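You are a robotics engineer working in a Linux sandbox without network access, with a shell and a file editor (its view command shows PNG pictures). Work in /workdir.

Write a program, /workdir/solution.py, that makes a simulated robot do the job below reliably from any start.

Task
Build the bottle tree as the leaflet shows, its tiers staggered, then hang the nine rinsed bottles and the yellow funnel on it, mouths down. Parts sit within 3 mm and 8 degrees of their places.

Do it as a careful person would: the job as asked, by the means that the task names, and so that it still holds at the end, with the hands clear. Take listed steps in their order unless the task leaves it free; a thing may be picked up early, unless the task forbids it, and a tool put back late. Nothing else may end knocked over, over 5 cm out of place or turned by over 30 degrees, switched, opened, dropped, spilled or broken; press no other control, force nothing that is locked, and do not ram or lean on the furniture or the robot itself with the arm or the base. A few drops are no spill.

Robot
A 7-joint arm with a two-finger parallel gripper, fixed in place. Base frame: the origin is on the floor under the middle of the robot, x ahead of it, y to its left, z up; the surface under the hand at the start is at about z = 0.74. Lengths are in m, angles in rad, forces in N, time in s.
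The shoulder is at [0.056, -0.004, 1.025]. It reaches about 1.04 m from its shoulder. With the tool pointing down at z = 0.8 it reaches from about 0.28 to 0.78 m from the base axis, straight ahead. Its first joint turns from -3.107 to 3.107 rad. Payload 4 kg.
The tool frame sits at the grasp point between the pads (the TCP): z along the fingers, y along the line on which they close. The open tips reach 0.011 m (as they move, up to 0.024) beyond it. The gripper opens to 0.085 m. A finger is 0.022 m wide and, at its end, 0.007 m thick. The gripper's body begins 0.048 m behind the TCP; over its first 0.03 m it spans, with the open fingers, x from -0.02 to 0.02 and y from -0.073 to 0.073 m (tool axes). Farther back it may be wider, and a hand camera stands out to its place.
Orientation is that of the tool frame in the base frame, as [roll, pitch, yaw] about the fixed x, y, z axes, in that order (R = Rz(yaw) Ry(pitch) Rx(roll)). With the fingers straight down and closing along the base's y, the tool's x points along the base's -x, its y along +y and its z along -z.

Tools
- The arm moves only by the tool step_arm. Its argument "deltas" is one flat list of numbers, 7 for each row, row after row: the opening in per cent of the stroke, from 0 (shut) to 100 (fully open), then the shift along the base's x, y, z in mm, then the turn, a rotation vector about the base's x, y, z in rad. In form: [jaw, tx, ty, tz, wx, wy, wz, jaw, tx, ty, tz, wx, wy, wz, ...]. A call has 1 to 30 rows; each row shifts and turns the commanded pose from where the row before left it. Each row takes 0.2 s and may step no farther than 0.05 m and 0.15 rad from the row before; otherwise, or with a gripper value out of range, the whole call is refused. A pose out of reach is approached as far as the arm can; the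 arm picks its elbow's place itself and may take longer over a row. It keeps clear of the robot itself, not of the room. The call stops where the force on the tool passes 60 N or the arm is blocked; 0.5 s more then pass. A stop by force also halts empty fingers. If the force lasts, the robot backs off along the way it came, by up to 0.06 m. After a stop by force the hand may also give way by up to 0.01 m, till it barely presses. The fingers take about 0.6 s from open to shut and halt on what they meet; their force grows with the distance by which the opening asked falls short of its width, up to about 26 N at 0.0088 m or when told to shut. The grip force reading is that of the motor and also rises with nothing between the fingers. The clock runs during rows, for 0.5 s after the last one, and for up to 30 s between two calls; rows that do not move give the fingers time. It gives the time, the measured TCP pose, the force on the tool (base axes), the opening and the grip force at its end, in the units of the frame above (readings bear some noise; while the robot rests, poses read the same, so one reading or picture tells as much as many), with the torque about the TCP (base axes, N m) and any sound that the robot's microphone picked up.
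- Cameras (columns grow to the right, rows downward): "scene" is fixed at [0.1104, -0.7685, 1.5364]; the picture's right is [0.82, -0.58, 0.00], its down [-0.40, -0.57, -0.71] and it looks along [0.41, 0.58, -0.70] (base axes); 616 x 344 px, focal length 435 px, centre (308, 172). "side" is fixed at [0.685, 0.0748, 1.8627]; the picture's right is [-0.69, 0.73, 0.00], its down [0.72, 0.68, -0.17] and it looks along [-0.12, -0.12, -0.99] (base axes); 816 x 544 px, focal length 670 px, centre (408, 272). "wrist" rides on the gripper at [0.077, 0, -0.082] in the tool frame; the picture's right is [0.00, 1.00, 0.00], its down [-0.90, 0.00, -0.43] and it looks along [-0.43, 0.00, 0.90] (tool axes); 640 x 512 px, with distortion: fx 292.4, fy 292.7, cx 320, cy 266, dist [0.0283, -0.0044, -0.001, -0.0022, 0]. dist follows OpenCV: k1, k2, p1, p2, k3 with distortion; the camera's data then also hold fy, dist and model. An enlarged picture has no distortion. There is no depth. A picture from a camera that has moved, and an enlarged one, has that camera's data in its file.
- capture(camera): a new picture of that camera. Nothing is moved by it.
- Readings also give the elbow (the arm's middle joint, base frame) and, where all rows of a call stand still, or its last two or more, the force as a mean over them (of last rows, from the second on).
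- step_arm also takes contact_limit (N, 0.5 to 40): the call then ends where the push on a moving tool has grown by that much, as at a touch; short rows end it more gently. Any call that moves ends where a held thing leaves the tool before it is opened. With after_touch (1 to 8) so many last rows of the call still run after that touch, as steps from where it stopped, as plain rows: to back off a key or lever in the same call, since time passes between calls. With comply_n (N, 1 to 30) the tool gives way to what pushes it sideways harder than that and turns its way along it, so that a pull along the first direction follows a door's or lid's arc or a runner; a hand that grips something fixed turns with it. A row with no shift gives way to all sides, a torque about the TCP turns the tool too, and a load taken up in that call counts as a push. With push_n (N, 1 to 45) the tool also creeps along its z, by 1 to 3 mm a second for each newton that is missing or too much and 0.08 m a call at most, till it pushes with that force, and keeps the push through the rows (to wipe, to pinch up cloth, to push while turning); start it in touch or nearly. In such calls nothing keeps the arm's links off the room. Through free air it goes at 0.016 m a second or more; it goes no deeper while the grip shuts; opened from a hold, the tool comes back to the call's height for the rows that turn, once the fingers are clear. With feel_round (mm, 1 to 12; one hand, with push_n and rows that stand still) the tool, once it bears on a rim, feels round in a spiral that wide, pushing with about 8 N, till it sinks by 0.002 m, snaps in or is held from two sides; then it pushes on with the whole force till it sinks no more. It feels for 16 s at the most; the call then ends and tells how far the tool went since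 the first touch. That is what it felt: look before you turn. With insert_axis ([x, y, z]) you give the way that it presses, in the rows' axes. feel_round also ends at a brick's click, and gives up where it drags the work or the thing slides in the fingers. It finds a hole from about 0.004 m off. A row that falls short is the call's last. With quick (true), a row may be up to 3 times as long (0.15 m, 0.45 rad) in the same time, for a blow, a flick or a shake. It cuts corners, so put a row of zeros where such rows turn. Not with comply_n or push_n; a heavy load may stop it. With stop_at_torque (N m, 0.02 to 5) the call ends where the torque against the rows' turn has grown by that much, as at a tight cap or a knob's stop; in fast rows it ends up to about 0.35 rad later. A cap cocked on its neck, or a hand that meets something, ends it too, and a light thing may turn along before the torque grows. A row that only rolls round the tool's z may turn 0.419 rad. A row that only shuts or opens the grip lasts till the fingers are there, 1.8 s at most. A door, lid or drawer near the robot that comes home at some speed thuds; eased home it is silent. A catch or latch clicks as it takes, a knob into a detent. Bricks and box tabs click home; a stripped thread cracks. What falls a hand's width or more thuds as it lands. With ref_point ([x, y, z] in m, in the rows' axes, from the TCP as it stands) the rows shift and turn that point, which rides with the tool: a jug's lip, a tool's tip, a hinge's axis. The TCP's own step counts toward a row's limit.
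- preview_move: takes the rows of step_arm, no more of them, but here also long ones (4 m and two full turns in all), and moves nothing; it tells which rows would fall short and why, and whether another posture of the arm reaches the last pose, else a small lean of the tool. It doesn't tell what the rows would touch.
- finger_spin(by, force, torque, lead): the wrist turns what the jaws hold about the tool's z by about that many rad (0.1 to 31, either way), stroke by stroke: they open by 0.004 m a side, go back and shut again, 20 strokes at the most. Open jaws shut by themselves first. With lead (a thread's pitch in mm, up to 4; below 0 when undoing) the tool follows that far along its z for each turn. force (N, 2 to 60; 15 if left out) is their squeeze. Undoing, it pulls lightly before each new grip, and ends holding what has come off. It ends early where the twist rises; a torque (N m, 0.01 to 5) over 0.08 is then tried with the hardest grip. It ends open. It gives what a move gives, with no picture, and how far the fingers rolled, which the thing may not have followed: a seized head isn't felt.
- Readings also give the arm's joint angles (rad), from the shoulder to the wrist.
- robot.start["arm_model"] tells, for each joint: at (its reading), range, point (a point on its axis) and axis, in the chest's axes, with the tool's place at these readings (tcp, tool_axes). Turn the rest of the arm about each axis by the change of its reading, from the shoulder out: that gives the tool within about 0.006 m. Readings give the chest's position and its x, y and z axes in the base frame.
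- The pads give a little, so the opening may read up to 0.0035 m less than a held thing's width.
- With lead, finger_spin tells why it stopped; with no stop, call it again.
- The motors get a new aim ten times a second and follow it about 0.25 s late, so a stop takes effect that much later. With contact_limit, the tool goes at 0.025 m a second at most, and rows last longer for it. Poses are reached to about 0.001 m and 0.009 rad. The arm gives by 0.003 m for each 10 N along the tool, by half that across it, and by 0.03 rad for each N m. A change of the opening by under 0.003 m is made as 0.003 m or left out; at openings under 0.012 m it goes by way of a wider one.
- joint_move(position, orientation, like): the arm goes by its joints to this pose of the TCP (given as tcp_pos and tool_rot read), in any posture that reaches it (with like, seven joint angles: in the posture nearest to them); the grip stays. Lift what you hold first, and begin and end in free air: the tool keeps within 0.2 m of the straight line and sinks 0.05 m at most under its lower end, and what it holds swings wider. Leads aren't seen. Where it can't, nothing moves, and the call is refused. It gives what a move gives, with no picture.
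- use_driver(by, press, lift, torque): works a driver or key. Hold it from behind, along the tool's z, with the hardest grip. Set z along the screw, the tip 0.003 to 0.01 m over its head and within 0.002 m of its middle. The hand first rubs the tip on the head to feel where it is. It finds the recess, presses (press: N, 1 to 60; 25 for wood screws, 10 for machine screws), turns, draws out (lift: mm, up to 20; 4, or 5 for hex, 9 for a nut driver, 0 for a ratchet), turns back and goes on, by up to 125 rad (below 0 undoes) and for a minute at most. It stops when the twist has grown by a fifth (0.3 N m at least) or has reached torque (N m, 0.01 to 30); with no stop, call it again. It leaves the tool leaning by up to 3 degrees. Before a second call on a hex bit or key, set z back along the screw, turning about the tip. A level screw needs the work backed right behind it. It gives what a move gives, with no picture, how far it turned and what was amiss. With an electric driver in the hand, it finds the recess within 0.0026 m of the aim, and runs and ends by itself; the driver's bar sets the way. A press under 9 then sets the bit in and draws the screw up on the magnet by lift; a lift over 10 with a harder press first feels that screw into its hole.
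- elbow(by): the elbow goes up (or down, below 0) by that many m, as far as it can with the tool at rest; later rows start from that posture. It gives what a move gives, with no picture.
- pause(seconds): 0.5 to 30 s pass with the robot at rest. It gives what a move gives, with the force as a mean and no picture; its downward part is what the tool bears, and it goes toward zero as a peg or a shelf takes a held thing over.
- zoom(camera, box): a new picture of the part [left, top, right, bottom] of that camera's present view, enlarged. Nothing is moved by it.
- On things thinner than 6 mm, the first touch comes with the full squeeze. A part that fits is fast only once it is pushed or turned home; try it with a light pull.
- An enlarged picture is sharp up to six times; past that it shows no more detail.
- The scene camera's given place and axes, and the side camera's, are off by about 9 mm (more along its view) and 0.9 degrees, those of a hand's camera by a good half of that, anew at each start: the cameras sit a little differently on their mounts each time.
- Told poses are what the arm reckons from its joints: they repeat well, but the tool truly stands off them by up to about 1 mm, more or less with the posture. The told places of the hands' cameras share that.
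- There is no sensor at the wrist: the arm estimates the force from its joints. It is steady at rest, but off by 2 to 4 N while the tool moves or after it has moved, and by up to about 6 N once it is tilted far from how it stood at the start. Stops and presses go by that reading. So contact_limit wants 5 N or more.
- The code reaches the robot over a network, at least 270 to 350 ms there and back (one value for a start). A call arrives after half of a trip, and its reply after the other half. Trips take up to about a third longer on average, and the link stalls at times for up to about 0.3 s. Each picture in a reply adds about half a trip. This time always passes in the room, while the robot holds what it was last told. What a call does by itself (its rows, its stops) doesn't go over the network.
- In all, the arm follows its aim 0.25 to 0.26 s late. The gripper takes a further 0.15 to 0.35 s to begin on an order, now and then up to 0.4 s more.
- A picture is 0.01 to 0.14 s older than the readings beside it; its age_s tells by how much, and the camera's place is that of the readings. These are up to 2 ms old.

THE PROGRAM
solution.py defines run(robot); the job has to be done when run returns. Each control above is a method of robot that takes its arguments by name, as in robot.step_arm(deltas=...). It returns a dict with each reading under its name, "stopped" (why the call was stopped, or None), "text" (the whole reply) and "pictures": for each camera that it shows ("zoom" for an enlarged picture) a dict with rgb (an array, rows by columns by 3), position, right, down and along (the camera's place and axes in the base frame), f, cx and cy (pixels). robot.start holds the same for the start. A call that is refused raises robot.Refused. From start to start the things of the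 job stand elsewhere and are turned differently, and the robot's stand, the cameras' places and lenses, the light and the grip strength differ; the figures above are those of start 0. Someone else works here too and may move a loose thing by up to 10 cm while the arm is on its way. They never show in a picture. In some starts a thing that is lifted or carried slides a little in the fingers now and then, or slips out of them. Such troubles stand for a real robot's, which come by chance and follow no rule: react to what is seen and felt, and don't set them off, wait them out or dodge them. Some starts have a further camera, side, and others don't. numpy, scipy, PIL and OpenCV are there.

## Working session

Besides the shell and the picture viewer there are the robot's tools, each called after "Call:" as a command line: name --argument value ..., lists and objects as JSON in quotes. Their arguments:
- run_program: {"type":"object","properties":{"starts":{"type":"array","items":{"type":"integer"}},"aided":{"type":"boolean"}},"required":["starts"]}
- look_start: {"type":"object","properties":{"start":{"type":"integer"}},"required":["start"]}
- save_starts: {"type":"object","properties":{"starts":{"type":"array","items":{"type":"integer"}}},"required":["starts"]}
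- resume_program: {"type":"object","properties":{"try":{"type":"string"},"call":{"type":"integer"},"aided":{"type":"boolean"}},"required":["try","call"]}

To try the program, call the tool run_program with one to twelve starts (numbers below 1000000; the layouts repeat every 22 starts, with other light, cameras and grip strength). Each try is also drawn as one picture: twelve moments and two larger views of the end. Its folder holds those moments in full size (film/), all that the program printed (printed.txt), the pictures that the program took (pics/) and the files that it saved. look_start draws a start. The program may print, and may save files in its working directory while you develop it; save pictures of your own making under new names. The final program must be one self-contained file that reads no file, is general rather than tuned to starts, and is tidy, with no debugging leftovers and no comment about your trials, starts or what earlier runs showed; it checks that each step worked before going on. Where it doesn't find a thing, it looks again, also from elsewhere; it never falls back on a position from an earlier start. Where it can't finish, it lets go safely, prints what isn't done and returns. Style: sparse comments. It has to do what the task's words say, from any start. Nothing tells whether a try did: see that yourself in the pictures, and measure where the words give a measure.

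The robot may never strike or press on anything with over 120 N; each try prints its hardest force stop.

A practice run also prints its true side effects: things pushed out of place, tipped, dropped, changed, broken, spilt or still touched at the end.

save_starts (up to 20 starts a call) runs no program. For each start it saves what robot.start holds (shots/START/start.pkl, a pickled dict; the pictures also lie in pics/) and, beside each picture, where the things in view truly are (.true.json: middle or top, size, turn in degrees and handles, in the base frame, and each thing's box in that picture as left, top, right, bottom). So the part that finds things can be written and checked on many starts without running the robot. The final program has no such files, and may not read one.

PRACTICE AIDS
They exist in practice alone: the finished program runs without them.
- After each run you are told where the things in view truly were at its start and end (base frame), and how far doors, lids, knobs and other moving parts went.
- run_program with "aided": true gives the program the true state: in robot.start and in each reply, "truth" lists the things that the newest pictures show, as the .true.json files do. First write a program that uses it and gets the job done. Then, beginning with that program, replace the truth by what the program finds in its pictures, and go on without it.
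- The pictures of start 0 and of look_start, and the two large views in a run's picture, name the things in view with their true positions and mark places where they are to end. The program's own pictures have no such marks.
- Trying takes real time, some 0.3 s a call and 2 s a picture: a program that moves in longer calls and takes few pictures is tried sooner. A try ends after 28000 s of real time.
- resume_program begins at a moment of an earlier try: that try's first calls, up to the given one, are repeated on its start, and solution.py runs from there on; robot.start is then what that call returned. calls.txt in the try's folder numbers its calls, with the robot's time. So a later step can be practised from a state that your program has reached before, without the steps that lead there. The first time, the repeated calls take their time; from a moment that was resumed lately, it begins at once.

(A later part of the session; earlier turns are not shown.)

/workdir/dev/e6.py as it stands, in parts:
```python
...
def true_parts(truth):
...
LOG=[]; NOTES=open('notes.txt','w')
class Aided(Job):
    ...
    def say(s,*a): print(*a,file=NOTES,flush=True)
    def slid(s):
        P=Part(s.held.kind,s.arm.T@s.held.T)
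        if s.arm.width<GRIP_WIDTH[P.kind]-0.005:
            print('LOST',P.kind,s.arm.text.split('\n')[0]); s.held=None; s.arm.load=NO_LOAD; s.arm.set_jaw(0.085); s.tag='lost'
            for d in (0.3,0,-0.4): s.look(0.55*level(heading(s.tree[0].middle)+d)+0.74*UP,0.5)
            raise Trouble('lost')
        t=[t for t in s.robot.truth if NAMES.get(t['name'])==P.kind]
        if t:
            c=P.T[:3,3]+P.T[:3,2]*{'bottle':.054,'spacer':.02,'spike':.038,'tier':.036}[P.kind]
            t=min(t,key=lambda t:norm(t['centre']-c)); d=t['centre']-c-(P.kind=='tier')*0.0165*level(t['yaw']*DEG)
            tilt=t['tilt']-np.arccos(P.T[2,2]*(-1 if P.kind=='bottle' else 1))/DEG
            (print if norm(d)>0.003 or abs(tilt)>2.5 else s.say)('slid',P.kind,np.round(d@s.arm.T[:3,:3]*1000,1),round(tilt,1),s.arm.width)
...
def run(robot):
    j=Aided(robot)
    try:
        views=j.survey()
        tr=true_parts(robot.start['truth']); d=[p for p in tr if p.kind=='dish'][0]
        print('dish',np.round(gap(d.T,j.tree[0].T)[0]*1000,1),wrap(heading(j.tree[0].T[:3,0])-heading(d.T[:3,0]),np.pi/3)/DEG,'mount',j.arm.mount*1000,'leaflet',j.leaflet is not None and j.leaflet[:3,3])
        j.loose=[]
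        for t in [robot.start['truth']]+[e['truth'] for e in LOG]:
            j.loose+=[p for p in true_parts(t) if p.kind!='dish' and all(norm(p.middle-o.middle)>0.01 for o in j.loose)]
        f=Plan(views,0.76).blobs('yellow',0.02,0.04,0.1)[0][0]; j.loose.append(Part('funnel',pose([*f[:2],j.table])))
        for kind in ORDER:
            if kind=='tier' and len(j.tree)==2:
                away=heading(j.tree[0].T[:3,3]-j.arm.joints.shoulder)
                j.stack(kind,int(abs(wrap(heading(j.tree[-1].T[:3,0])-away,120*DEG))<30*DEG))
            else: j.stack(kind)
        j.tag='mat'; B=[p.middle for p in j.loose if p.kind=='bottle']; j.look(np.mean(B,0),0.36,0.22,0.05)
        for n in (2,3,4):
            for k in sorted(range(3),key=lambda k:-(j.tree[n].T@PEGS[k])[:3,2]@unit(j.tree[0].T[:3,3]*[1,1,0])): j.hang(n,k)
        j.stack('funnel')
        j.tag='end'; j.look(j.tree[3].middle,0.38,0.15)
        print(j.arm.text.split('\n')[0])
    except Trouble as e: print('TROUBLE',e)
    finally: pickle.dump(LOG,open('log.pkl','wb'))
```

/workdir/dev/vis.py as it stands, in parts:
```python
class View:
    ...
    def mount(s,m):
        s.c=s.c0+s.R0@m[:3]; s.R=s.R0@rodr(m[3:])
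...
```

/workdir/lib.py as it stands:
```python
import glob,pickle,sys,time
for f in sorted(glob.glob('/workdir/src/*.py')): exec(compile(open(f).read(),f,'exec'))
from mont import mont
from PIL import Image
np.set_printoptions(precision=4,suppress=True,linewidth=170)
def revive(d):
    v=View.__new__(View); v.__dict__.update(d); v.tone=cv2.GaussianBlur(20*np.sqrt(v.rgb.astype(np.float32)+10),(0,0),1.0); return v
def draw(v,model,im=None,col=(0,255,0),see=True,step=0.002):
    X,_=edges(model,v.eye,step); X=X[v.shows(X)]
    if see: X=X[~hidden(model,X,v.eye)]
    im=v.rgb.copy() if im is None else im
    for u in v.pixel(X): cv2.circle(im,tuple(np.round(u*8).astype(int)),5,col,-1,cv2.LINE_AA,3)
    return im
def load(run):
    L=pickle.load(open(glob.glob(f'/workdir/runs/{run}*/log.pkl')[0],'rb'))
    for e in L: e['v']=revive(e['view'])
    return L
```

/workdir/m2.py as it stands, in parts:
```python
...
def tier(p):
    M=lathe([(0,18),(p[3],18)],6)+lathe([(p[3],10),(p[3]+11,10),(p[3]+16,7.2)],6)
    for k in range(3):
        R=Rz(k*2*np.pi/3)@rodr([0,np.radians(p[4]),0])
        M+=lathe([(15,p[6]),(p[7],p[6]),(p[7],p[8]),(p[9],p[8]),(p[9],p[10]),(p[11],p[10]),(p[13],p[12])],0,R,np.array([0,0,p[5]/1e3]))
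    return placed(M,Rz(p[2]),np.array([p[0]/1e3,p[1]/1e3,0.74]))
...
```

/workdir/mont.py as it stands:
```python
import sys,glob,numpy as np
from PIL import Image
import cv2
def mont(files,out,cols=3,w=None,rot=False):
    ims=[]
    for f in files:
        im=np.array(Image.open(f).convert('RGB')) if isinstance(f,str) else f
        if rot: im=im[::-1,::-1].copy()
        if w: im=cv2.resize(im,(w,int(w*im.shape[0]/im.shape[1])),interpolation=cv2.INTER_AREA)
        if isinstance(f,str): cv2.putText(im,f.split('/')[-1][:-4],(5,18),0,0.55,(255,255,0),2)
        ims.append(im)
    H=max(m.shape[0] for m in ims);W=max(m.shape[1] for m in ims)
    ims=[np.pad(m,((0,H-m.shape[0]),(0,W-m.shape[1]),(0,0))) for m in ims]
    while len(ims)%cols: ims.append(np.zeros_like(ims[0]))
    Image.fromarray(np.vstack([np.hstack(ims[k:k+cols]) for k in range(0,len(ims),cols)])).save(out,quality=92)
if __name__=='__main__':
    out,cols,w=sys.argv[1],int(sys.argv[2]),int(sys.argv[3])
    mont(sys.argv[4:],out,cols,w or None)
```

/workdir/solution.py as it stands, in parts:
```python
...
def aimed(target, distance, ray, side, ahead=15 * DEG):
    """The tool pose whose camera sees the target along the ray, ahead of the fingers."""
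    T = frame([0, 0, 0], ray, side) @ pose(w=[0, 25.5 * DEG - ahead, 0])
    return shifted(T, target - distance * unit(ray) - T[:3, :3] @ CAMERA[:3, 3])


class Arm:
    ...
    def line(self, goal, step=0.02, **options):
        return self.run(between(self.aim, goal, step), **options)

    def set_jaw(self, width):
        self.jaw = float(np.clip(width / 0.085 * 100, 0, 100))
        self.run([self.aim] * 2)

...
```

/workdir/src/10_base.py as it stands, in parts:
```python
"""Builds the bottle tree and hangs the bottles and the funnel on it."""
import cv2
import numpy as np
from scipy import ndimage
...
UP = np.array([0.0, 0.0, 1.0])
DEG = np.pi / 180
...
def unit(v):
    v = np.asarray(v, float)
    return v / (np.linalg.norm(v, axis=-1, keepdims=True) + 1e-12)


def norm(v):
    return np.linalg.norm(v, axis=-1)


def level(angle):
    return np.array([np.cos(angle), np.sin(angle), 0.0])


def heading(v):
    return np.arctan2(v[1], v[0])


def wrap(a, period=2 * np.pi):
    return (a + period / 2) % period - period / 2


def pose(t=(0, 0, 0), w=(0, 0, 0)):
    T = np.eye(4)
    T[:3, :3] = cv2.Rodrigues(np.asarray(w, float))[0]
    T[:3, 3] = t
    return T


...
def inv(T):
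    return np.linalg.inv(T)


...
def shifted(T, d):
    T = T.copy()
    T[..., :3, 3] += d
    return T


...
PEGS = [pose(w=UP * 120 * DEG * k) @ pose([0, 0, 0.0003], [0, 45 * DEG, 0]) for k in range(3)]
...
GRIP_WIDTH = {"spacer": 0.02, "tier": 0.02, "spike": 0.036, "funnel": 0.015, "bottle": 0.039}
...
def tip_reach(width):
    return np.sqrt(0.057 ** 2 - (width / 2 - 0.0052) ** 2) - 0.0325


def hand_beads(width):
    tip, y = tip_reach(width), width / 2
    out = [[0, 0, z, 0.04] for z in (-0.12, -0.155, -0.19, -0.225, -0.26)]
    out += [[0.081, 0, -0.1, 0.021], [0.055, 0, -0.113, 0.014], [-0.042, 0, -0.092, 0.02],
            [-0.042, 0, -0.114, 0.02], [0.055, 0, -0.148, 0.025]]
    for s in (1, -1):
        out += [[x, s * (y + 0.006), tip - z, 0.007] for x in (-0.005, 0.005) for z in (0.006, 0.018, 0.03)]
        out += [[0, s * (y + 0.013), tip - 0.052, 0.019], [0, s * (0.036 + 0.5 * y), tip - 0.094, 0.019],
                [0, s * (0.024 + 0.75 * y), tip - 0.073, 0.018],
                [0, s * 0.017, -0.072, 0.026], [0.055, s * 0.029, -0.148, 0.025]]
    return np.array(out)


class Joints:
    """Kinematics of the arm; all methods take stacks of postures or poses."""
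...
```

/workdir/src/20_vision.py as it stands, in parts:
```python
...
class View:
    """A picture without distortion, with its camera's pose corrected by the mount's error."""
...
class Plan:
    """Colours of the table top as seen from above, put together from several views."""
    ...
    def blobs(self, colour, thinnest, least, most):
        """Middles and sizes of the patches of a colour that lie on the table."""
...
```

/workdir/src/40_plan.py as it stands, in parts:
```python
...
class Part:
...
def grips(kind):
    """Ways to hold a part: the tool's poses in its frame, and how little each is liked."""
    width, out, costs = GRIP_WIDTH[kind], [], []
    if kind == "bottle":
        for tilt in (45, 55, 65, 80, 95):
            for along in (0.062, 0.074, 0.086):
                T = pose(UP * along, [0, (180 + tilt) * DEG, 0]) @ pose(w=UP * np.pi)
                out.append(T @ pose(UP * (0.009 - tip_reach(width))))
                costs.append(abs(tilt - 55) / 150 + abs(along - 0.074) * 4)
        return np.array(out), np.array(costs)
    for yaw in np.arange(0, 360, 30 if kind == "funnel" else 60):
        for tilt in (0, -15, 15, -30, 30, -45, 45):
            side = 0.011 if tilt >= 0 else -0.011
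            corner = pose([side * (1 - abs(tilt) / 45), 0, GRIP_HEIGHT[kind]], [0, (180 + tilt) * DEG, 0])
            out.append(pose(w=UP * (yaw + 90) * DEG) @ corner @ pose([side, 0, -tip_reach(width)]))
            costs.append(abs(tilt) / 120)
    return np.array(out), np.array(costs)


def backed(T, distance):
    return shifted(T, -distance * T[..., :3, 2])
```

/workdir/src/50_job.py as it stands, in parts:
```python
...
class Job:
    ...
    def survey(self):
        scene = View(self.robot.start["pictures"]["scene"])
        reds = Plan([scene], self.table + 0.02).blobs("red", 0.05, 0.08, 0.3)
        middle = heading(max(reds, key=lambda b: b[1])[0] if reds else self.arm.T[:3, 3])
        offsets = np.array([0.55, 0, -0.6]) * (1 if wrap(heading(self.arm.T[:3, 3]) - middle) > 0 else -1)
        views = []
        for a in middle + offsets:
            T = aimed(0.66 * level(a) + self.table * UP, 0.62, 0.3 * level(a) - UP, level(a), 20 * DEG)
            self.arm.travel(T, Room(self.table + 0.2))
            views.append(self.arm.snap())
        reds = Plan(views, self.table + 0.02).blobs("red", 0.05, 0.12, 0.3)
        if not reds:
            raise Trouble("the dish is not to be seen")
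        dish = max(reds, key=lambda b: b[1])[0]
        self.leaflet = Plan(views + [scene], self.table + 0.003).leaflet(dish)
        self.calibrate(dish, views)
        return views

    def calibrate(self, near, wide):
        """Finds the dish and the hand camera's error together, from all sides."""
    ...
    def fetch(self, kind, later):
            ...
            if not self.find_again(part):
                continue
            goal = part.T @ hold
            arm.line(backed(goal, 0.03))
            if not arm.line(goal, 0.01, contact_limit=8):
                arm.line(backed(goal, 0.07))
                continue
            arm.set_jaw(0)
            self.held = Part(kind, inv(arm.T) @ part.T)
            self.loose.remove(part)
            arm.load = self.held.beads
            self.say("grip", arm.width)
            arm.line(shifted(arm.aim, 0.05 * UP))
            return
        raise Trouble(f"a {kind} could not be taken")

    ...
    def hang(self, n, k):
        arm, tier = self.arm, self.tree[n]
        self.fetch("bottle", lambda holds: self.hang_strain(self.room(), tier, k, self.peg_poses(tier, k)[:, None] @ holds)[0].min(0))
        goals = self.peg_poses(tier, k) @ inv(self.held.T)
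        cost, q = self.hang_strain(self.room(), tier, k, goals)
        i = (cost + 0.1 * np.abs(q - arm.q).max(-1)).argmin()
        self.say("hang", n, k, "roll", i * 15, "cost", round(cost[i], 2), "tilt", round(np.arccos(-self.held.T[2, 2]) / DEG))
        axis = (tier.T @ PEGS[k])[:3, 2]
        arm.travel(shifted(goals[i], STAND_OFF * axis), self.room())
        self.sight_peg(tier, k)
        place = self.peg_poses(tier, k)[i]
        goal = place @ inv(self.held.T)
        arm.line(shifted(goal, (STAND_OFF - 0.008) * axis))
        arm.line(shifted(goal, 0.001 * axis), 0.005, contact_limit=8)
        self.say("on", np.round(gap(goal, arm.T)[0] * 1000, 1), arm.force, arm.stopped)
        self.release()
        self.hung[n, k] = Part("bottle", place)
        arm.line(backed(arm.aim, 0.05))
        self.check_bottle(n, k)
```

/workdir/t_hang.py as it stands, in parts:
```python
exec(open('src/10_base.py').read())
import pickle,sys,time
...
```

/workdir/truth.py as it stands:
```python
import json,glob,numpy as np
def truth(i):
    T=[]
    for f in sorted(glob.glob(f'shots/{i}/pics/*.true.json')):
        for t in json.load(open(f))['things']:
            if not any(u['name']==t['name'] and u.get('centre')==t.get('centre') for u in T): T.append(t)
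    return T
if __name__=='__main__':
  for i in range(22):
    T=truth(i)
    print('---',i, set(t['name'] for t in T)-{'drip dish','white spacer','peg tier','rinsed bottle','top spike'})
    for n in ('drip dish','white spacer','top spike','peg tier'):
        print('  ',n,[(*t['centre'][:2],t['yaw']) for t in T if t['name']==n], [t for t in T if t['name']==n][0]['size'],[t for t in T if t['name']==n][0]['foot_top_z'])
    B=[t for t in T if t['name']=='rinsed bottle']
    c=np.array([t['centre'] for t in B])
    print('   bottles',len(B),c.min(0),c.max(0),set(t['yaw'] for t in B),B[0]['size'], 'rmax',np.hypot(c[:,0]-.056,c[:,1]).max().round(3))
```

View /workdir/pics/a.jpg

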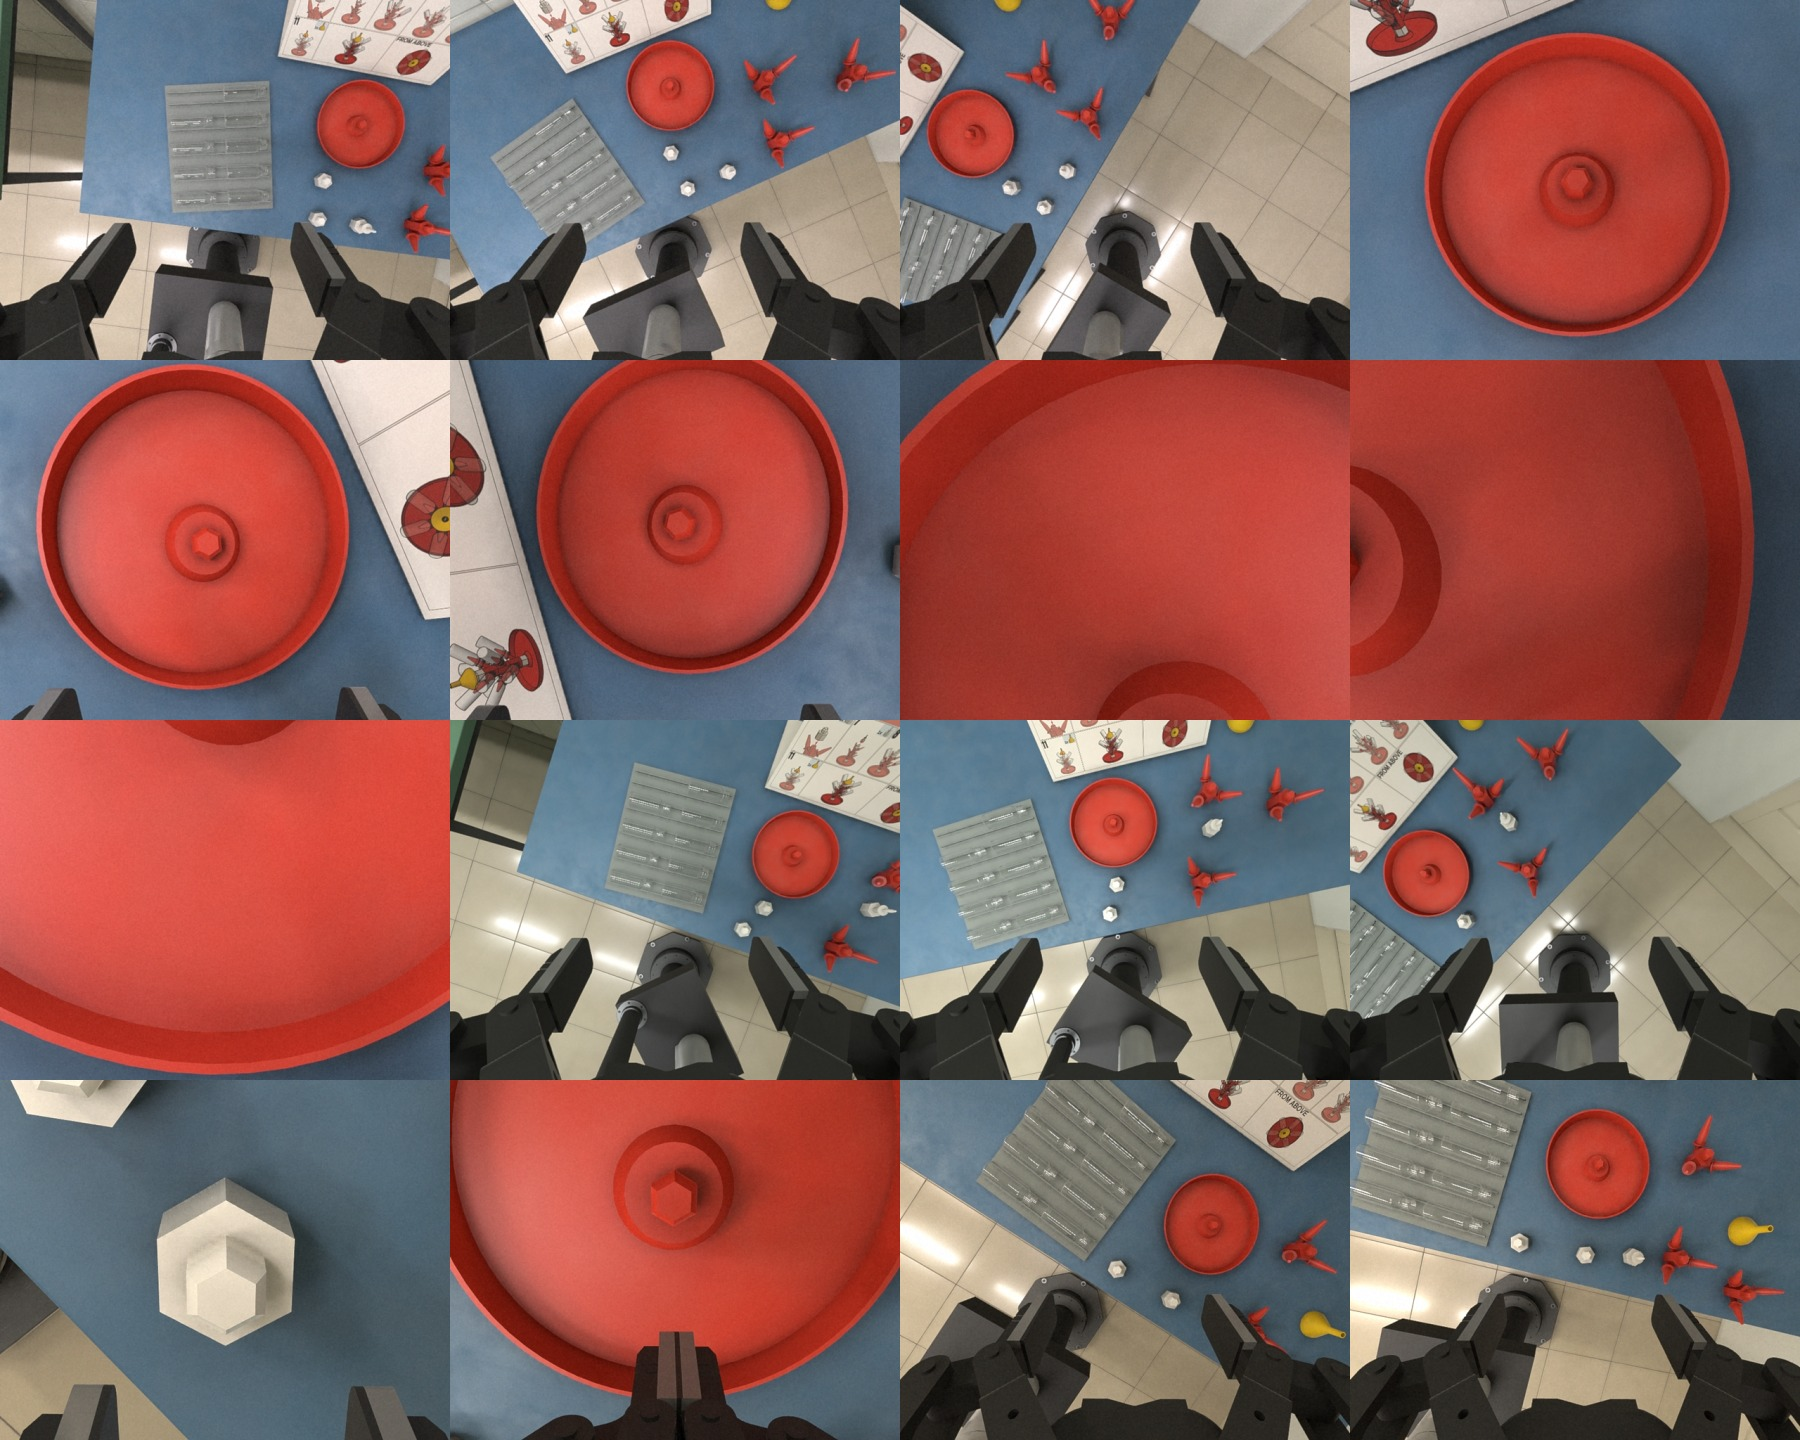

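```bash
cd /workdir && cat > t1.py <<'E'
exec(open('lib.py').read())
from truth import truth
F={}
for i in range(22):
    S=pickle.load(open(f'shots/{i}/start.pkl','rb')); v=View(S['pictures']['scene'])
    T=truth(i); d=np.array([t for t in T if t['name']=='drip dish'][0]['centre'])
    pl=Plan([v],0.762); reds=pl.blobs('red',0.05,0.08,0.3); off=d-max(reds,key=lambda b:b[1])[0] if reds else np.zeros(3)
    y=pl.blobs('yellow',0.02,0.04,0.11); sh=np.array([.056,0])
    B=np.array([t['centre'] for t in T if t['name']=='rinsed bottle']); R=np.array([t['centre'] for t in T if t['name']=='peg tier'])
    F[i]=[(b[0]+off)[:2] for b in y]
    print(i,'off',off[:2].round(3),'funnel',[(p.round(2),norm(p-sh).round(3),round(wrap(heading(p)-heading(d))/DEG)) for p in F[i]],'tier',norm(R[:,:2]-sh).max().round(3),'bottle',norm(B[:,:2]-sh).max().round(3),'dish',norm(d[:2]-sh).round(3))
pickle.dump(F,open('funnels.pkl','wb'))
K=Joints(S); print(norm(K.point[3]-K.point[1]),norm(K.point[5]-K.point[3]),norm(K.tool[:3,3]-K.point[5]),K.low,K.high)
E
python3 t1.py; grep -h -B3 -A2 true runs/010_start[245]/notes.txt | grep -E "hang|true" | paste - - | awk '{print $5%60, $5, $7, $9, $11,$12,$13,$14,$15}' | sort -n
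```

```text
0 off [-0.018  0.016] funnel [(array([ 0.69, -0.53]), np.float64(0.829), -27)] tier 0.764 bottle 0.688 dish 0.585
1 off [-0.031  0.016] funnel [(array([ 0.73, -0.65]), np.float64(0.942), -18)] tier 0.823 bottle 0.637 dish 0.659
2 off [0.012 0.027] funnel [(array([ 0.81, -0.46]), np.float64(0.883), -23)] tier 0.728 bottle 0.617 dish 0.545
3 off [0.018 0.006] funnel [(array([ 0.58, -0.56]), np.float64(0.764), -29)] tier 0.759 bottle 0.663 dish 0.597
4 off [-0.018  0.022] funnel [(array([ 0.68, -0.57]), np.float64(0.849), -26)] tier 0.812 bottle 0.67 dish 0.614
5 off [0.009 0.004] funnel [(array([ 0.72, -0.54]), np.float64(0.858), -27)] tier 0.792 bottle 0.761 dish 0.62
6 off [-0.024  0.018] funnel [(array([0.95, 0.25]), np.float64(0.931), -21)] tier 0.752 bottle 0.722 dish 0.619
7 off [-0.002  0.014] funnel [(array([ 0.77, -0.5 ]), np.float64(0.868), -19)] tier 0.779 bottle 0.714 dish 0.597
8 off [0.03  0.044] funnel [(array([ 0.8 , -0.46]), np.float64(0.872), -24)] tier 0.717 bottle 0.694 dish 0.612
9 off [ 0.004 -0.013] funnel [(array([ 0.73, -0.59]), np.float64(0.897), -25)] tier 0.784 bottle 0.708 dish 0.602
10 off [ 0.007 -0.01 ] funnel [(array([ 0.64, -0.42]), np.float64(0.723), -25)] tier 0.635 bottle 0.67 dish 0.548
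11 off [-0.012 -0.022] funnel [(array([ 0.73, -0.36]), np.float64(0.761), -24)] tier 0.682 bottle 0.699 dish 0.533
12 off [0.033 0.034] funnel [(array([ 0.7 , -0.59]), np.float64(0.872), -29)] tier 0.754 bottle 0.612 dish 0.573
13 off [-0.013 -0.   ] funnel [(array([ 0.66, -0.58]), np.float64(0.838), -27)] tier 0.801 bottle 0.707 dish 0.586
14 off [ 0.008 -0.007] funnel [(array([ 0.67, -0.55]), np.float64(0.824), -31)] tier 0.809 bottle 0.7 dish 0.624
15 off [ 0.003 -0.002] funnel [(array([ 0.77, -0.51]), np.float64(0.877), -24)] tier 0.818 bottle 0.668 dish 0.583
16 off [-0.004 -0.032] funnel [(array([ 0.71, -0.47]), np.float64(0.799), -21)] tier 0.69 bottle 0.624 dish 0.47
17 off [0.002 0.022] funnel [(array([0.92, 0.05]), np.float64(0.868), -29)] tier 0.727 bottle 0.709 dish 0.53
18 off [-0.028  0.019] funnel [(array([ 0.77, -0.28]), np.float64(0.77), -20)] tier 0.743 bottle 0.716 dish 0.616
19 off [-0.017  0.01 ] funnel [(array([ 0.74, -0.62]), np.float64(0.925), -24)] tier 0.804 bottle 0.648 dish 0.572
20 off [-0.021 -0.02 ] funnel [(array([ 0.85, -0.5 ]), np.float64(0.932), -16)] tier 0.782 bottle 0.669 dish 0.552
21 off [0.014 0.012] funnel [(array([ 0.81, -0.32]), np.float64(0.823), -16)] tier 0.682 bottle 0.687 dish 0.506
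0.4207183856215462 0.31441854271019065 0.30950008077543384 [-3.0543 -2.1991 -3.0543  0.0349 -3.0543 -2.042  -3.0543] [3.0543 2.1991 3.0543 2.5307 3.0543 2.042  3.0543]
0 120 0.0 80 [ 7.3 -0.2 0.6] 130
0 120 0.05 80 [ 5.9 -0. 0.5] 130
0 240 0.01 55 [ 7.9 -0.1 -0.2] 128
0 240 0.01 80 [ 8. -1.1 -0.6] 127
0 300 0.0 55 [ 5.4 -0.6 0.5] 130
0 300 0.0 65 [ 4.8 -2.7 -0.5] 130
0 300 0.0 65 [ 5.5 -0.7 0.1] 130
0 60 0.0 55 [6.4 2.6 0. ] 128
0 60 0.0 55 [8. 1.6 1.6] 128 
0 60 0.19 80 [8.7 1.4 0.2] 128 
15 135 0.84 95 [ 8. 0.5 -0.2] 128
15 195 0.0 55 [ 6.5 1.1 -0.2] 130
15 195 0.35 65 [ 6.5 2.1 -0.3] 130
15 315 0.0 55 [ 6.7 -0.6 0.5] 128
15 75 0.0 80 [ 6.7 3. -0. ]
15 75 0.02 55 [ 6.2 1.5 -0.5] 128
30 150 0.0 55 [ 5.2 3.8 -0.4] 130
30 150 0.0 55 [ 6.5 0.8 -0.2] 129
30 210 0.06 65 [ 7.5 -2.3 -0.9] 128
30 270 0.12 65 [ 6.3 -2.8 -0.1] 128
30 330 0.0 55 [ 5.4 -2.2 -0.1] 130
30 330 0.0 55 [ 5.5 -0.7 -1.2] 130
30 90 0.02 65 [ 5.7 0.6 -0.6] 130
45 165 0.0 65 [ 7.6 -1.1 -0.9] 128
45 225 0.0 55 [ 5. 2.6 -0.3] 130
45 225 0.0 80 [5.3 0.1 0. ] 130
```

```bash
cd /workdir && python3 - <<'E'
s=open('src/40_plan.py').read()
a=s.index('        for tilt in (45, 55'); b=s.index('        return np.array(out), np.array(costs)')
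s=s[:a]+'''        for roll, tilt, along in product((0, -10, 10, -20, 20), (55, 65, 80, 95), (0.064, 0.074, 0.086)):
            T = pose(UP * along, UP * roll * DEG) @ pose(w=[0, (180 + tilt) * DEG, 0]) @ pose(w=UP * np.pi)
            out.append(backed(T, tip_reach(width) - 0.009 + 0.00015 * abs(roll)))
            costs.append(abs(tilt - 55) / 100 + abs(along - 0.074) * 4 + abs(roll) / 50)
'''+s[b:]
s=s.replace("for tilt in (0, -15, 15, -30, 30, -45, 45):","for tilt in (0, -15, 15, -30, 30, -45, 45, -60, 60):")
s=s.replace("side * (1 - abs(tilt) / 45)","side * (1 - abs(tilt) / 45)")
open('src/40_plan.py','w').write(s)
s=open('src/10_base.py').read()
s=s.replace("import cv2\n","from itertools import product\n\nimport cv2\n").replace('it."""\nfrom','it."""\nfrom')
s=s.replace('''for x in (-0.005, 0.005) for z in (0.006, 0.018, 0.03)]
''','''for x in (-0.005, 0.005) for z in (0.014, 0.028)]
        out += [[x, s * (y + 0.0035), tip - 0.003, 0.0045] for x in (-0.008, 0, 0.008)]
''')
open('src/10_base.py','w').write(s)
s=open('src/50_job.py').read()
s=s.replace("np.array([0.55, 0, -0.6])","np.array([0.5, 0, -0.5])").replace("aimed(0.66 * level(a) + self.table * UP, 0.62, 0.3 * level(a) - UP","aimed(0.72 * level(a) + self.table * UP, 0.62, 0.45 * level(a) - UP")
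s=s.replace("arm.line(shifted(arm.aim, 0.05 * UP))","arm.line(shifted(arm.aim, 0.05 * unit(2 * UP - arm.aim[:3, 2])))")
s=s.replace("        arm.line(shifted(goal, 0.001 * axis), 0.005, contact_limit=8)\n","""        short, sag = self.variant()
        arm.line(shifted(goal, short * axis), 0.005, contact_limit=8)
        if sag:
            at = place[:3, 3] + (short + 0.005) * axis
            arm.line(pose(at, sag * (tier.T @ PEGS[k])[:3, 1]) @ shifted(arm.aim, -at))
""")
s=s.replace('''            self.held = Part(kind, inv(arm.T) @ part.T)''','''            if arm.width < GRIP_WIDTH[kind] - 0.005:
                arm.set_jaw(opening)
                arm.line(backed(goal, 0.07))
                continue
            self.held = Part(kind, inv(arm.T) @ part.T)''')
open('src/50_job.py','w').write(s)
s=open('dev/e6.py').read()
s=s.replace("    def slid(s):","""    def variant(s):
        v=[(0.001,0),(0.010,0),(0.001,0.07),(0.004,0),(-0.0015,0),(0.004,0.07)][(len(s.hung)+int(s.tree[0].T[0,3]*1000))%6]; s.say('variant',v); return v
    def slid(s):""")
s=s.replace("        j.loose=[]\n","""        d2=[p for p in true_parts(j.robot.truth) if p.kind=='dish'][0]
        if norm(d2.middle-d.middle)>0.005: print('DISH MOVED',d2.middle-d.middle); j.arm.mount[:]=0; j.calibrate(d2.middle,[])
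        j.loose=[]
""")
s=s.replace("for t in [robot.start['truth']]+[e['truth'] for e in LOG]:","for t in [robot.start['truth']]+[e['truth'] for e in LOG[:3]]:")
s=s.replace("Plan(views,0.76)","Plan(views+[View(robot.start['pictures']['scene'])],0.76)")
s=s.replace("        print('dish',","        j.say('dish',")
s=s.replace("    except Trouble as e: print('TROUBLE',e)","    except Exception as e: print('TROUBLE',repr(e))")
open('dev/e6.py','w').write(s)
E
cat src/*.py dev/e6.py > solution.py
```

```text
(no output)
```

Call:
run_program --starts '[1,7,8,9,10,11,12]' --aided true

```text
start 1: the program did not end by itself; ended at 242 s after 123 calls; force stops 0; side effects: none; picture: runs/011_start1/film.png
truly, at the start (base frame, m): drip dish middle [0.648, -0.289, 0.757], turned 90.0 degrees; white spacer middle [0.489, -0.218, 0.76], turned -134.0 degrees; peg tier middle [0.398, -0.507, 0.776], turned -92.0 degrees; rinsed bottle middle [0.42, -0.018, 0.763], turned -171.0 degrees; rinsed bottle middle [0.396, 0.12, 0.763], turned -171.0 degrees; rinsed bottle middle [0.488, -0.006, 0.763], turned -171.0 degrees; peg tier middle [0.468, -0.712, 0.776], turned 116.0 degrees; rinsed bottle middle [0.463, 0.132, 0.763], turned -171.0 degrees; rinsed bottle middle [0.556, 0.006, 0.763], turned -171.0 degrees; rinsed bottle middle [0.531, 0.144, 0.763], turned -171.0 degrees; peg tier middle [0.56, -0.532, 0.776], turned -79.0 degrees; rinsed bottle middle [0.624, 0.018, 0.763], turned -171.0 degrees; rinsed bottle middle [0.599, 0.156, 0.763], turned -171.0 degrees; rinsed bottle middle [0.692, 0.03, 0.763], turned -171.0 degrees; white spacer middle [0.382, -0.219, 0.76], turned 74.0 degrees; top spike middle [0.378, -0.337, 0.778],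 turned -158.0 degrees
truly, at the end (base frame, m): drip dish middle [0.648, -0.289, 0.757], turned 90.0 degrees; white spacer middle [0.648, -0.289, 0.778], turned -150.0 degrees; peg tier middle [0.649, -0.306, 0.818], turned -89.0 degrees; rinsed bottle middle [0.42, -0.018, 0.763], turned -171.0 degrees; rinsed bottle middle [0.396, 0.12, 0.763], turned -171.0 degrees; rinsed bottle middle [0.488, -0.006, 0.763], turned -171.0 degrees; peg tier middle [0.633, -0.28, 0.912], turned 150.0 degrees; rinsed bottle middle [0.464, 0.132, 0.763], turned -171.0 degrees; rinsed bottle middle [0.556, 0.006, 0.763], turned -171.0 degrees; rinsed bottle middle [0.532, 0.144, 0.763], turned -171.0 degrees; peg tier middle [0.664, -0.297, 0.865], turned -30.0 degrees; rinsed bottle middle [0.624, 0.018, 0.763], turned -171.0 degrees; rinsed bottle middle [0.599, 0.156, 0.763], turned -171.0 degrees; rinsed bottle middle [0.715, -0.25, 0.852], turned -53.0 degrees; white spacer middle [0.648, -0.288, 0.943], turned -30.0 degrees; top spike middle [0.648, -0.288, 0.985], turned -30.0 degrees

start 7: the program ran to its end; ended at 91 s after 48 calls; force stops 0; side effects: none; picture: runs/011_start7/film.png
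truly, at the start (base frame, m): drip dish middle [0.631, -0.161, 0.757], turned -99.0 degrees; white spacer middle [0.452, -0.065, 0.76], turned -29.0 degrees; peg tier middle [0.483, -0.434, 0.776], turned -124.0 degrees; rinsed bottle middle [0.486, 0.13, 0.763], turned 176.0 degrees; rinsed bottle middle [0.495, 0.27, 0.763], turned 176.0 degrees; rinsed bottle middle [0.554, 0.126, 0.763], turned 176.0 degrees; peg tier middle [0.505, -0.636, 0.776], turned -106.0 degrees; rinsed bottle middle [0.563, 0.266, 0.763], turned 176.0 degrees; rinsed bottle middle [0.623, 0.122, 0.763], turned 176.0 degrees; rinsed bottle middle [0.632, 0.261, 0.763], turned 176.0 degrees; peg tier middle [0.66, -0.418, 0.776], turned -104.0 degrees; rinsed bottle middle [0.692, 0.117, 0.763], turned 176.0 degrees; rinsed bottle middle [0.701, 0.257, 0.763], turned 176.0 degrees; rinsed bottle middle [0.761, 0.113, 0.763], turned 176.0 degrees; white spacer middle [0.427, -0.137, 0.76], turned 178.0 degrees; top spike middle [0.444, -0.217, 0.778], turned 136.0 degrees
truly, at the end (base frame, m): drip dish middle [0.631, -0.161, 0.757], turned -99.0 degrees; white spacer middle [0.452, -0.065, 0.76], turned -29.0 degrees; peg tier middle [0.489, -0.447, 0.776], turned -136.0 degrees; rinsed bottle middle [0.486, 0.13, 0.763], turned 176.0 degrees; rinsed bottle middle [0.495, 0.27, 0.763], turned 176.0 degrees; rinsed bottle middle [0.554, 0.126, 0.763], turned 176.0 degrees; peg tier middle [0.505, -0.636, 0.776], turned -106.0 degrees; rinsed bottle middle [0.563, 0.266, 0.763], turned 176.0 degrees; rinsed bottle middle [0.623, 0.122, 0.763], turned 176.0 degrees; rinsed bottle middle [0.632, 0.261, 0.763], turned 176.0 degrees; peg tier middle [0.66, -0.418, 0.776], turned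 -104.0 degrees; rinsed bottle middle [0.692, 0.117, 0.763], turned 176.0 degrees; rinsed bottle middle [0.701, 0.257, 0.763], turned 176.0 degrees; rinsed bottle middle [0.761, 0.113, 0.763], turned 176.0 degrees; white spacer middle [0.63, -0.161, 0.778], turned 141.0 degrees; top spike middle [0.444, -0.217, 0.778], turned 136.0 degrees
!! stopped in row 3: the held thing left the tool; the commanded pose is now the measured one ['time_s: 76.5', 'tcp_pos: [0.4924, -0.4193, 0.8635]', 'width: 0.0']
LOST tier time_s: 79.3
TROUBLE Trouble('lost')

start 8: the program did not end by itself; ended at 200 s after 107 calls; force stops 0; side effects: none; picture: runs/011_start8/film.png
truly, at the start (base frame, m): drip dish middle [0.664, -0.068, 0.757], turned 69.0 degrees; white spacer middle [0.436, 0.067, 0.76], turned 118.0 degrees; peg tier middle [0.469, -0.309, 0.776], turned -95.0 degrees; rinsed bottle middle [0.438, 0.228, 0.763], turned 172.0 degrees; rinsed bottle middle [0.457, 0.366, 0.763], turned 172.0 degrees; rinsed bottle middle [0.507, 0.219, 0.763], turned 172.0 degrees; peg tier middle [0.58, -0.45, 0.776], turned -91.0 degrees; rinsed bottle middle [0.525, 0.357, 0.763], turned 172.0 degrees; rinsed bottle middle [0.575, 0.21, 0.763], turned 172.0 degrees; rinsed bottle middle [0.594, 0.348, 0.763], turned 172.0 degrees; peg tier middle [0.707, -0.301, 0.776], turned 1.0 degrees; rinsed bottle middle [0.644, 0.201, 0.763], turned 172.0 degrees; rinsed bottle middle [0.662, 0.339, 0.763], turned 172.0 degrees; rinsed bottle middle [0.712, 0.192, 0.763], turned 172.0 degrees; white spacer middle [0.463, -0.039, 0.76], turned 59.0 degrees; top spike middle [0.411, -0.184, 0.778], turned -41.0 degrees
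truly, at the end (base frame, m): drip dish middle [0.664, -0.068, 0.757], turned 69.0 degrees; white spacer middle [0.665, -0.068, 0.943], turned 68.0 degrees; peg tier middle [0.675, -0.082, 0.818], turned -52.0 degrees; rinsed bottle middle [0.438, 0.228, 0.763], turned 172.0 degrees; rinsed bottle middle [0.457, 0.366, 0.763], turned 172.0 degrees; rinsed bottle middle [0.507, 0.219, 0.763], turned 172.0 degrees; peg tier middle [0.658, -0.085, 0.865], turned -112.0 degrees; rinsed bottle middle [0.525, 0.357, 0.763], turned 172.0 degrees; rinsed bottle middle [0.575, 0.21, 0.763], turned 172.0 degrees; rinsed bottle middle [0.594, 0.348, 0.763], turned 172.0 degrees; peg tier middle [0.671, -0.053, 0.912], turned 68.0 degrees; rinsed bottle middle [0.644, 0.201, 0.763], turned 172.0 degrees; rinsed bottle middle [0.662, 0.339, 0.763], turned 172.0 degrees; rinsed bottle middle [0.712, 0.192, 0.763], turned 172.0 degrees; white spacer middle [0.664, -0.068, 0.778], turned 68.0 degrees; top spike middle [0.665, -0.068, 0.985], turned -53.0 degrees
!! stopped in row 5: the force on the tool changed by as much as was asked; the commanded pose now lies on the row's line, as far along as the tool got ['time_s: 100.1', 'tcp_pos: [0.6644, -0.0689, 0.856]', 'width: 0.02']
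slid tier [ 0.7 -1.1  4.5] -0.2 0.02
slid spike [ 2.1 -0.1  0.3] 2.9 0.0361

start 9: the program did not end by itself; ended at 250 s after 132 calls; force stops 0; side effects: none; picture: runs/011_start9/film.png
truly, at the start (base frame, m): drip dish middle [0.639, -0.15, 0.757], turned -107.0 degrees; white spacer middle [0.419, -0.024, 0.76], turned 27.0 degrees; peg tier middle [0.508, -0.394, 0.776], turned -65.0 degrees; rinsed bottle middle [0.474, 0.109, 0.763], turned -171.0 degrees; rinsed bottle middle [0.452, 0.247, 0.763], turned -171.0 degrees; rinsed bottle middle [0.543, 0.12, 0.763], turned -171.0 degrees; peg tier middle [0.539, -0.618, 0.776], turned -74.0 degrees; rinsed bottle middle [0.52, 0.258, 0.763], turned -171.0 degrees; rinsed bottle middle [0.611, 0.131, 0.763], turned -171.0 degrees; rinsed bottle middle [0.588, 0.269, 0.763], turned -171.0 degrees; peg tier middle [0.71, -0.425, 0.776], turned 0.0 degrees; rinsed bottle middle [0.679, 0.142, 0.763], turned -171.0 degrees; rinsed bottle middle [0.656, 0.28, 0.763], turned -171.0 degrees; rinsed bottle middle [0.747, 0.153, 0.763], turned -171.0 degrees; white spacer middle [0.451, -0.113, 0.76], turned 44.0 degrees; top spike middle [0.403, -0.202, 0.778], turned -179.0 degrees
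truly, at the end (base frame, m): drip dish middle [0.682, -0.103, 0.757], turned -107.0 degrees; white spacer middle [0.682, -0.102, 0.943], turned 13.0 degrees; peg tier middle [0.694, -0.115, 0.818], turned -47.0 degrees; rinsed bottle middle [0.734, -0.161, 0.852], turned 42.0 degrees; rinsed bottle middle [0.452, 0.247, 0.763], turned -171.0 degrees; rinsed bottle middle [0.543, 0.12, 0.763], turned -171.0 degrees; peg tier middle [0.699, -0.098, 0.865], turned 13.0 degrees; rinsed bottle middle [0.52, 0.258, 0.763], turned -171.0 degrees; rinsed bottle middle [0.611, 0.131, 0.763], turned -171.0 degrees; rinsed bottle middle [0.588, 0.269, 0.763], turned -171.0 degrees; peg tier middle [0.687, -0.085, 0.912], turned 73.0 degrees; rinsed bottle middle [0.679, 0.142, 0.763], turned -171.0 degrees; rinsed bottle middle [0.656, 0.28, 0.763], turned -171.0 degrees; rinsed bottle middle [0.747, 0.153, 0.763], turned -171.0 degrees; white spacer middle [0.682, -0.103, 0.778], turned 13.0 degrees; top spike middle [0.683, -0.101, 0.985], turned -167.0 degrees
DISH MOVED [0.044 0.047 0.   ]

start 10: the program ran to its end; ended at 545 s after 264 calls; force stops 0; side effects: none; picture: runs/011_start10/film.png
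truly, at the start (base frame, m): drip dish middle [0.597, -0.086, 0.757], turned -88.0 degrees; white spacer middle [0.424, -0.041, 0.76], turned -152.0 degrees; peg tier middle [0.397, -0.276, 0.776], turned -91.0 degrees; rinsed bottle middle [0.407, 0.231, 0.763], turned 178.0 degrees; rinsed bottle middle [0.412, 0.371, 0.763], turned 178.0 degrees; rinsed bottle middle [0.476, 0.229, 0.763], turned 178.0 degrees; peg tier middle [0.481, -0.472, 0.776], turned 98.0 degrees; rinsed bottle middle [0.481, 0.369, 0.763], turned 178.0 degrees; rinsed bottle middle [0.545, 0.226, 0.763], turned 178.0 degrees; rinsed bottle middle [0.55, 0.366, 0.763], turned 178.0 degrees; peg tier middle [0.595, -0.284, 0.776], turned -95.0 degrees; rinsed bottle middle [0.614, 0.224, 0.763], turned 178.0 degrees; rinsed bottle middle [0.619, 0.364, 0.763], turned 178.0 degrees; rinsed bottle middle [0.683, 0.222, 0.763], turned 178.0 degrees; white spacer middle [0.358, -0.157, 0.76], turned 67.0 degrees; top spike middle [0.433, 0.065, 0.778], turned -17.0 degrees
truly, at the end (base frame, m): drip dish middle [0.597, -0.086, 0.757], turned -88.0 degrees; white spacer middle [0.597, -0.086, 0.778], turned -148.0 degrees; peg tier middle [0.583, -0.095, 0.865], turned -148.0 degrees; rinsed bottle middle [0.601, -0.164, 0.851], turned 49.0 degrees; rinsed bottle middle [0.663, -0.044, 0.945], turned 32.0 degrees; rinsed bottle middle [0.663, -0.044, 0.851], turned -58.0 degrees; peg tier middle [0.582, -0.078, 0.912], turned 152.0 degrees; rinsed bottle middle [0.531, -0.128, 0.898], turned -77.0 degrees; rinsed bottle middle [0.528, -0.049, 0.851], turned -71.0 degrees; rinsed bottle middle [0.6, -0.164, 0.946], turned 1.0 degrees; peg tier middle [0.598, -0.103, 0.818], turned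 -88.0 degrees; rinsed bottle middle [0.666, -0.123, 0.898], turned 15.0 degrees; rinsed bottle middle [0.53, -0.047, 0.946], turned 108.0 degrees; rinsed bottle middle [0.595, -0.008, 0.898], turned 48.0 degrees; white spacer middle [0.597, -0.086, 0.943], turned 32.0 degrees; top spike middle [0.597, -0.087, 0.985], turned -88.0 degrees
slid bottle [-1.6 -0.6 -1.5] -3.0 0.0364
time_s: 543.8

start 11: the program did not end by itself; ended at 448 s after 220 calls; force stops 0; side effects: none; picture: runs/011_start11/film.png
truly, at the start (base frame, m): drip dish middle [0.588, -0.026, 0.757], turned -176.0 degrees; white spacer middle [0.416, -0.053, 0.76], turned -82.0 degrees; peg tier middle [0.475, -0.332, 0.776], turned 17.0 degrees; rinsed bottle middle [0.434, 0.245, 0.763], turned 171.0 degrees; rinsed bottle middle [0.456, 0.384, 0.763], turned 171.0 degrees; rinsed bottle middle [0.502, 0.235, 0.763], turned 171.0 degrees; peg tier middle [0.514, -0.505, 0.776], turned -64.0 degrees; rinsed bottle middle [0.524, 0.373, 0.763], turned 171.0 degrees; rinsed bottle middle [0.57, 0.224, 0.763], turned 171.0 degrees; rinsed bottle middle [0.592, 0.363, 0.763], turned 171.0 degrees; peg tier middle [0.65, -0.238, 0.776], turned 92.0 degrees; rinsed bottle middle [0.639, 0.214, 0.763], turned 171.0 degrees; rinsed bottle middle [0.66, 0.352, 0.763], turned 171.0 degrees; rinsed bottle middle [0.707, 0.203, 0.763], turned 171.0 degrees; white spacer middle [0.473, -0.193, 0.76], turned 68.0 degrees; top spike middle [0.406, -0.14, 0.778], turned 105.0 degrees
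truly, at the end (base frame, m): drip dish middle [0.588, -0.026, 0.757], turned -176.0 degrees; white spacer middle [0.588, -0.027, 0.778], turned -116.0 degrees; peg tier middle [0.579, -0.012, 0.865], turned 122.0 degrees; rinsed bottle middle [0.623, 0.043, 0.851], turned -46.0 degrees; rinsed bottle middle [0.667, -0.023, 0.898], turned 46.0 degrees; rinsed bottle middle [0.631, -0.092, 0.851], turned 53.0 degrees; peg tier middle [0.597, -0.041, 0.912], turned -58.0 degrees; rinsed bottle middle [0.547, 0.039, 0.899], turned 116.0 degrees; rinsed bottle middle [0.51, -0.031, 0.851], turned -68.0 degrees; rinsed bottle middle [0.594, 0.362, 0.763], turned 171.0 degrees; peg tier middle [0.596, -0.011, 0.818], turned 63.0 degrees; rinsed bottle middle [0.552, -0.095, 0.899], turned 29.0 degrees; rinsed bottle middle [0.662, 0.351, 0.763], turned 171.0 degrees; rinsed bottle middle [0.709, 0.202, 0.763], turned 171.0 degrees; white spacer middle [0.588, -0.027, 0.943], turned 123.0 degrees; top spike middle [0.588, -0.027, 0.985], turned 123.0 degrees
MOVED spacer [ 0.4725 -0.1939  0.757 ]
to [ 0.523 -0.239  0.757]
slid bottle [ 2.7  2.3 -0.8] -1.9 0.0368

start 12: the program ran to its end; ended at 578 s after 304 calls; force stops 0; side effects: none; picture: runs/011_start12/film.png
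truly, at the start (base frame, m): drip dish middle [0.617, -0.119, 0.757], turned 85.0 degrees; white spacer middle [0.443, -0.113, 0.76], turned 22.0 degrees; peg tier middle [0.481, -0.371, 0.776], turned 101.0 degrees; rinsed bottle middle [0.381, 0.101, 0.763], turned -177.0 degrees; rinsed bottle middle [0.371, 0.241, 0.763], turned -177.0 degrees; rinsed bottle middle [0.45, 0.106, 0.763], turned -177.0 degrees; peg tier middle [0.449, -0.644, 0.776], turned -60.0 degrees; rinsed bottle middle [0.44, 0.246, 0.763], turned -177.0 degrees; rinsed bottle middle [0.518, 0.111, 0.763], turned -177.0 degrees; rinsed bottle middle [0.509, 0.251, 0.763], turned -177.0 degrees; peg tier middle [0.665, -0.375, 0.776], turned 89.0 degrees; rinsed bottle middle [0.587, 0.116, 0.763], turned -177.0 degrees; rinsed bottle middle [0.578, 0.255, 0.763], turned -177.0 degrees; rinsed bottle middle [0.656, 0.121, 0.763], turned -177.0 degrees; white spacer middle [0.356, -0.166, 0.76], turned 58.0 degrees; top spike middle [0.341, -0.251, 0.778], turned -35.0 degrees
truly, at the end (base frame, m): drip dish middle [0.617, -0.12, 0.757], turned 86.0 degrees; white spacer middle [0.617, -0.119, 0.778], turned 26.0 degrees; peg tier middle [0.603, -0.11, 0.818], turned 147.0 degrees; rinsed bottle middle [0.685, -0.079, 0.945], turned 30.0 degrees; rinsed bottle middle [0.547, -0.155, 0.898], turned -82.0 degrees; rinsed bottle middle [0.548, -0.081, 0.945], turned 151.0 degrees; peg tier middle [0.632, -0.11, 0.912], turned 31.0 degrees; rinsed bottle middle [0.621, -0.041, 0.899], turned 44.0 degrees; rinsed bottle middle [0.617, -0.197, 0.945], turned -20.0 degrees; rinsed bottle middle [0.551, -0.076, 0.852], turned -104.0 degrees; peg tier middle [0.618, -0.102, 0.865], turned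 88.0 degrees; rinsed bottle middle [0.612, -0.197, 0.852], turned 16.0 degrees; rinsed bottle middle [0.683, -0.161, 0.899], turned 38.0 degrees; rinsed bottle middle [0.687, -0.084, 0.851], turned -63.0 degrees; white spacer middle [0.617, -0.119, 0.943], turned 31.0 degrees; top spike middle [0.617, -0.119, 0.985], turned -29.0 degrees
!! stopped in row 5: the force on the tool changed by as much as was asked; the commanded pose now lies on the row's line, as far along as the tool got ['time_s: 92.7', 'tcp_pos: [0.6161, -0.1206, 0.8552]', 'width: 0.0201']
slid spacer [0.5 1.1 4.9] -0.2 0.0201
TROUBLE Trouble('a funnel could not be taken')
```

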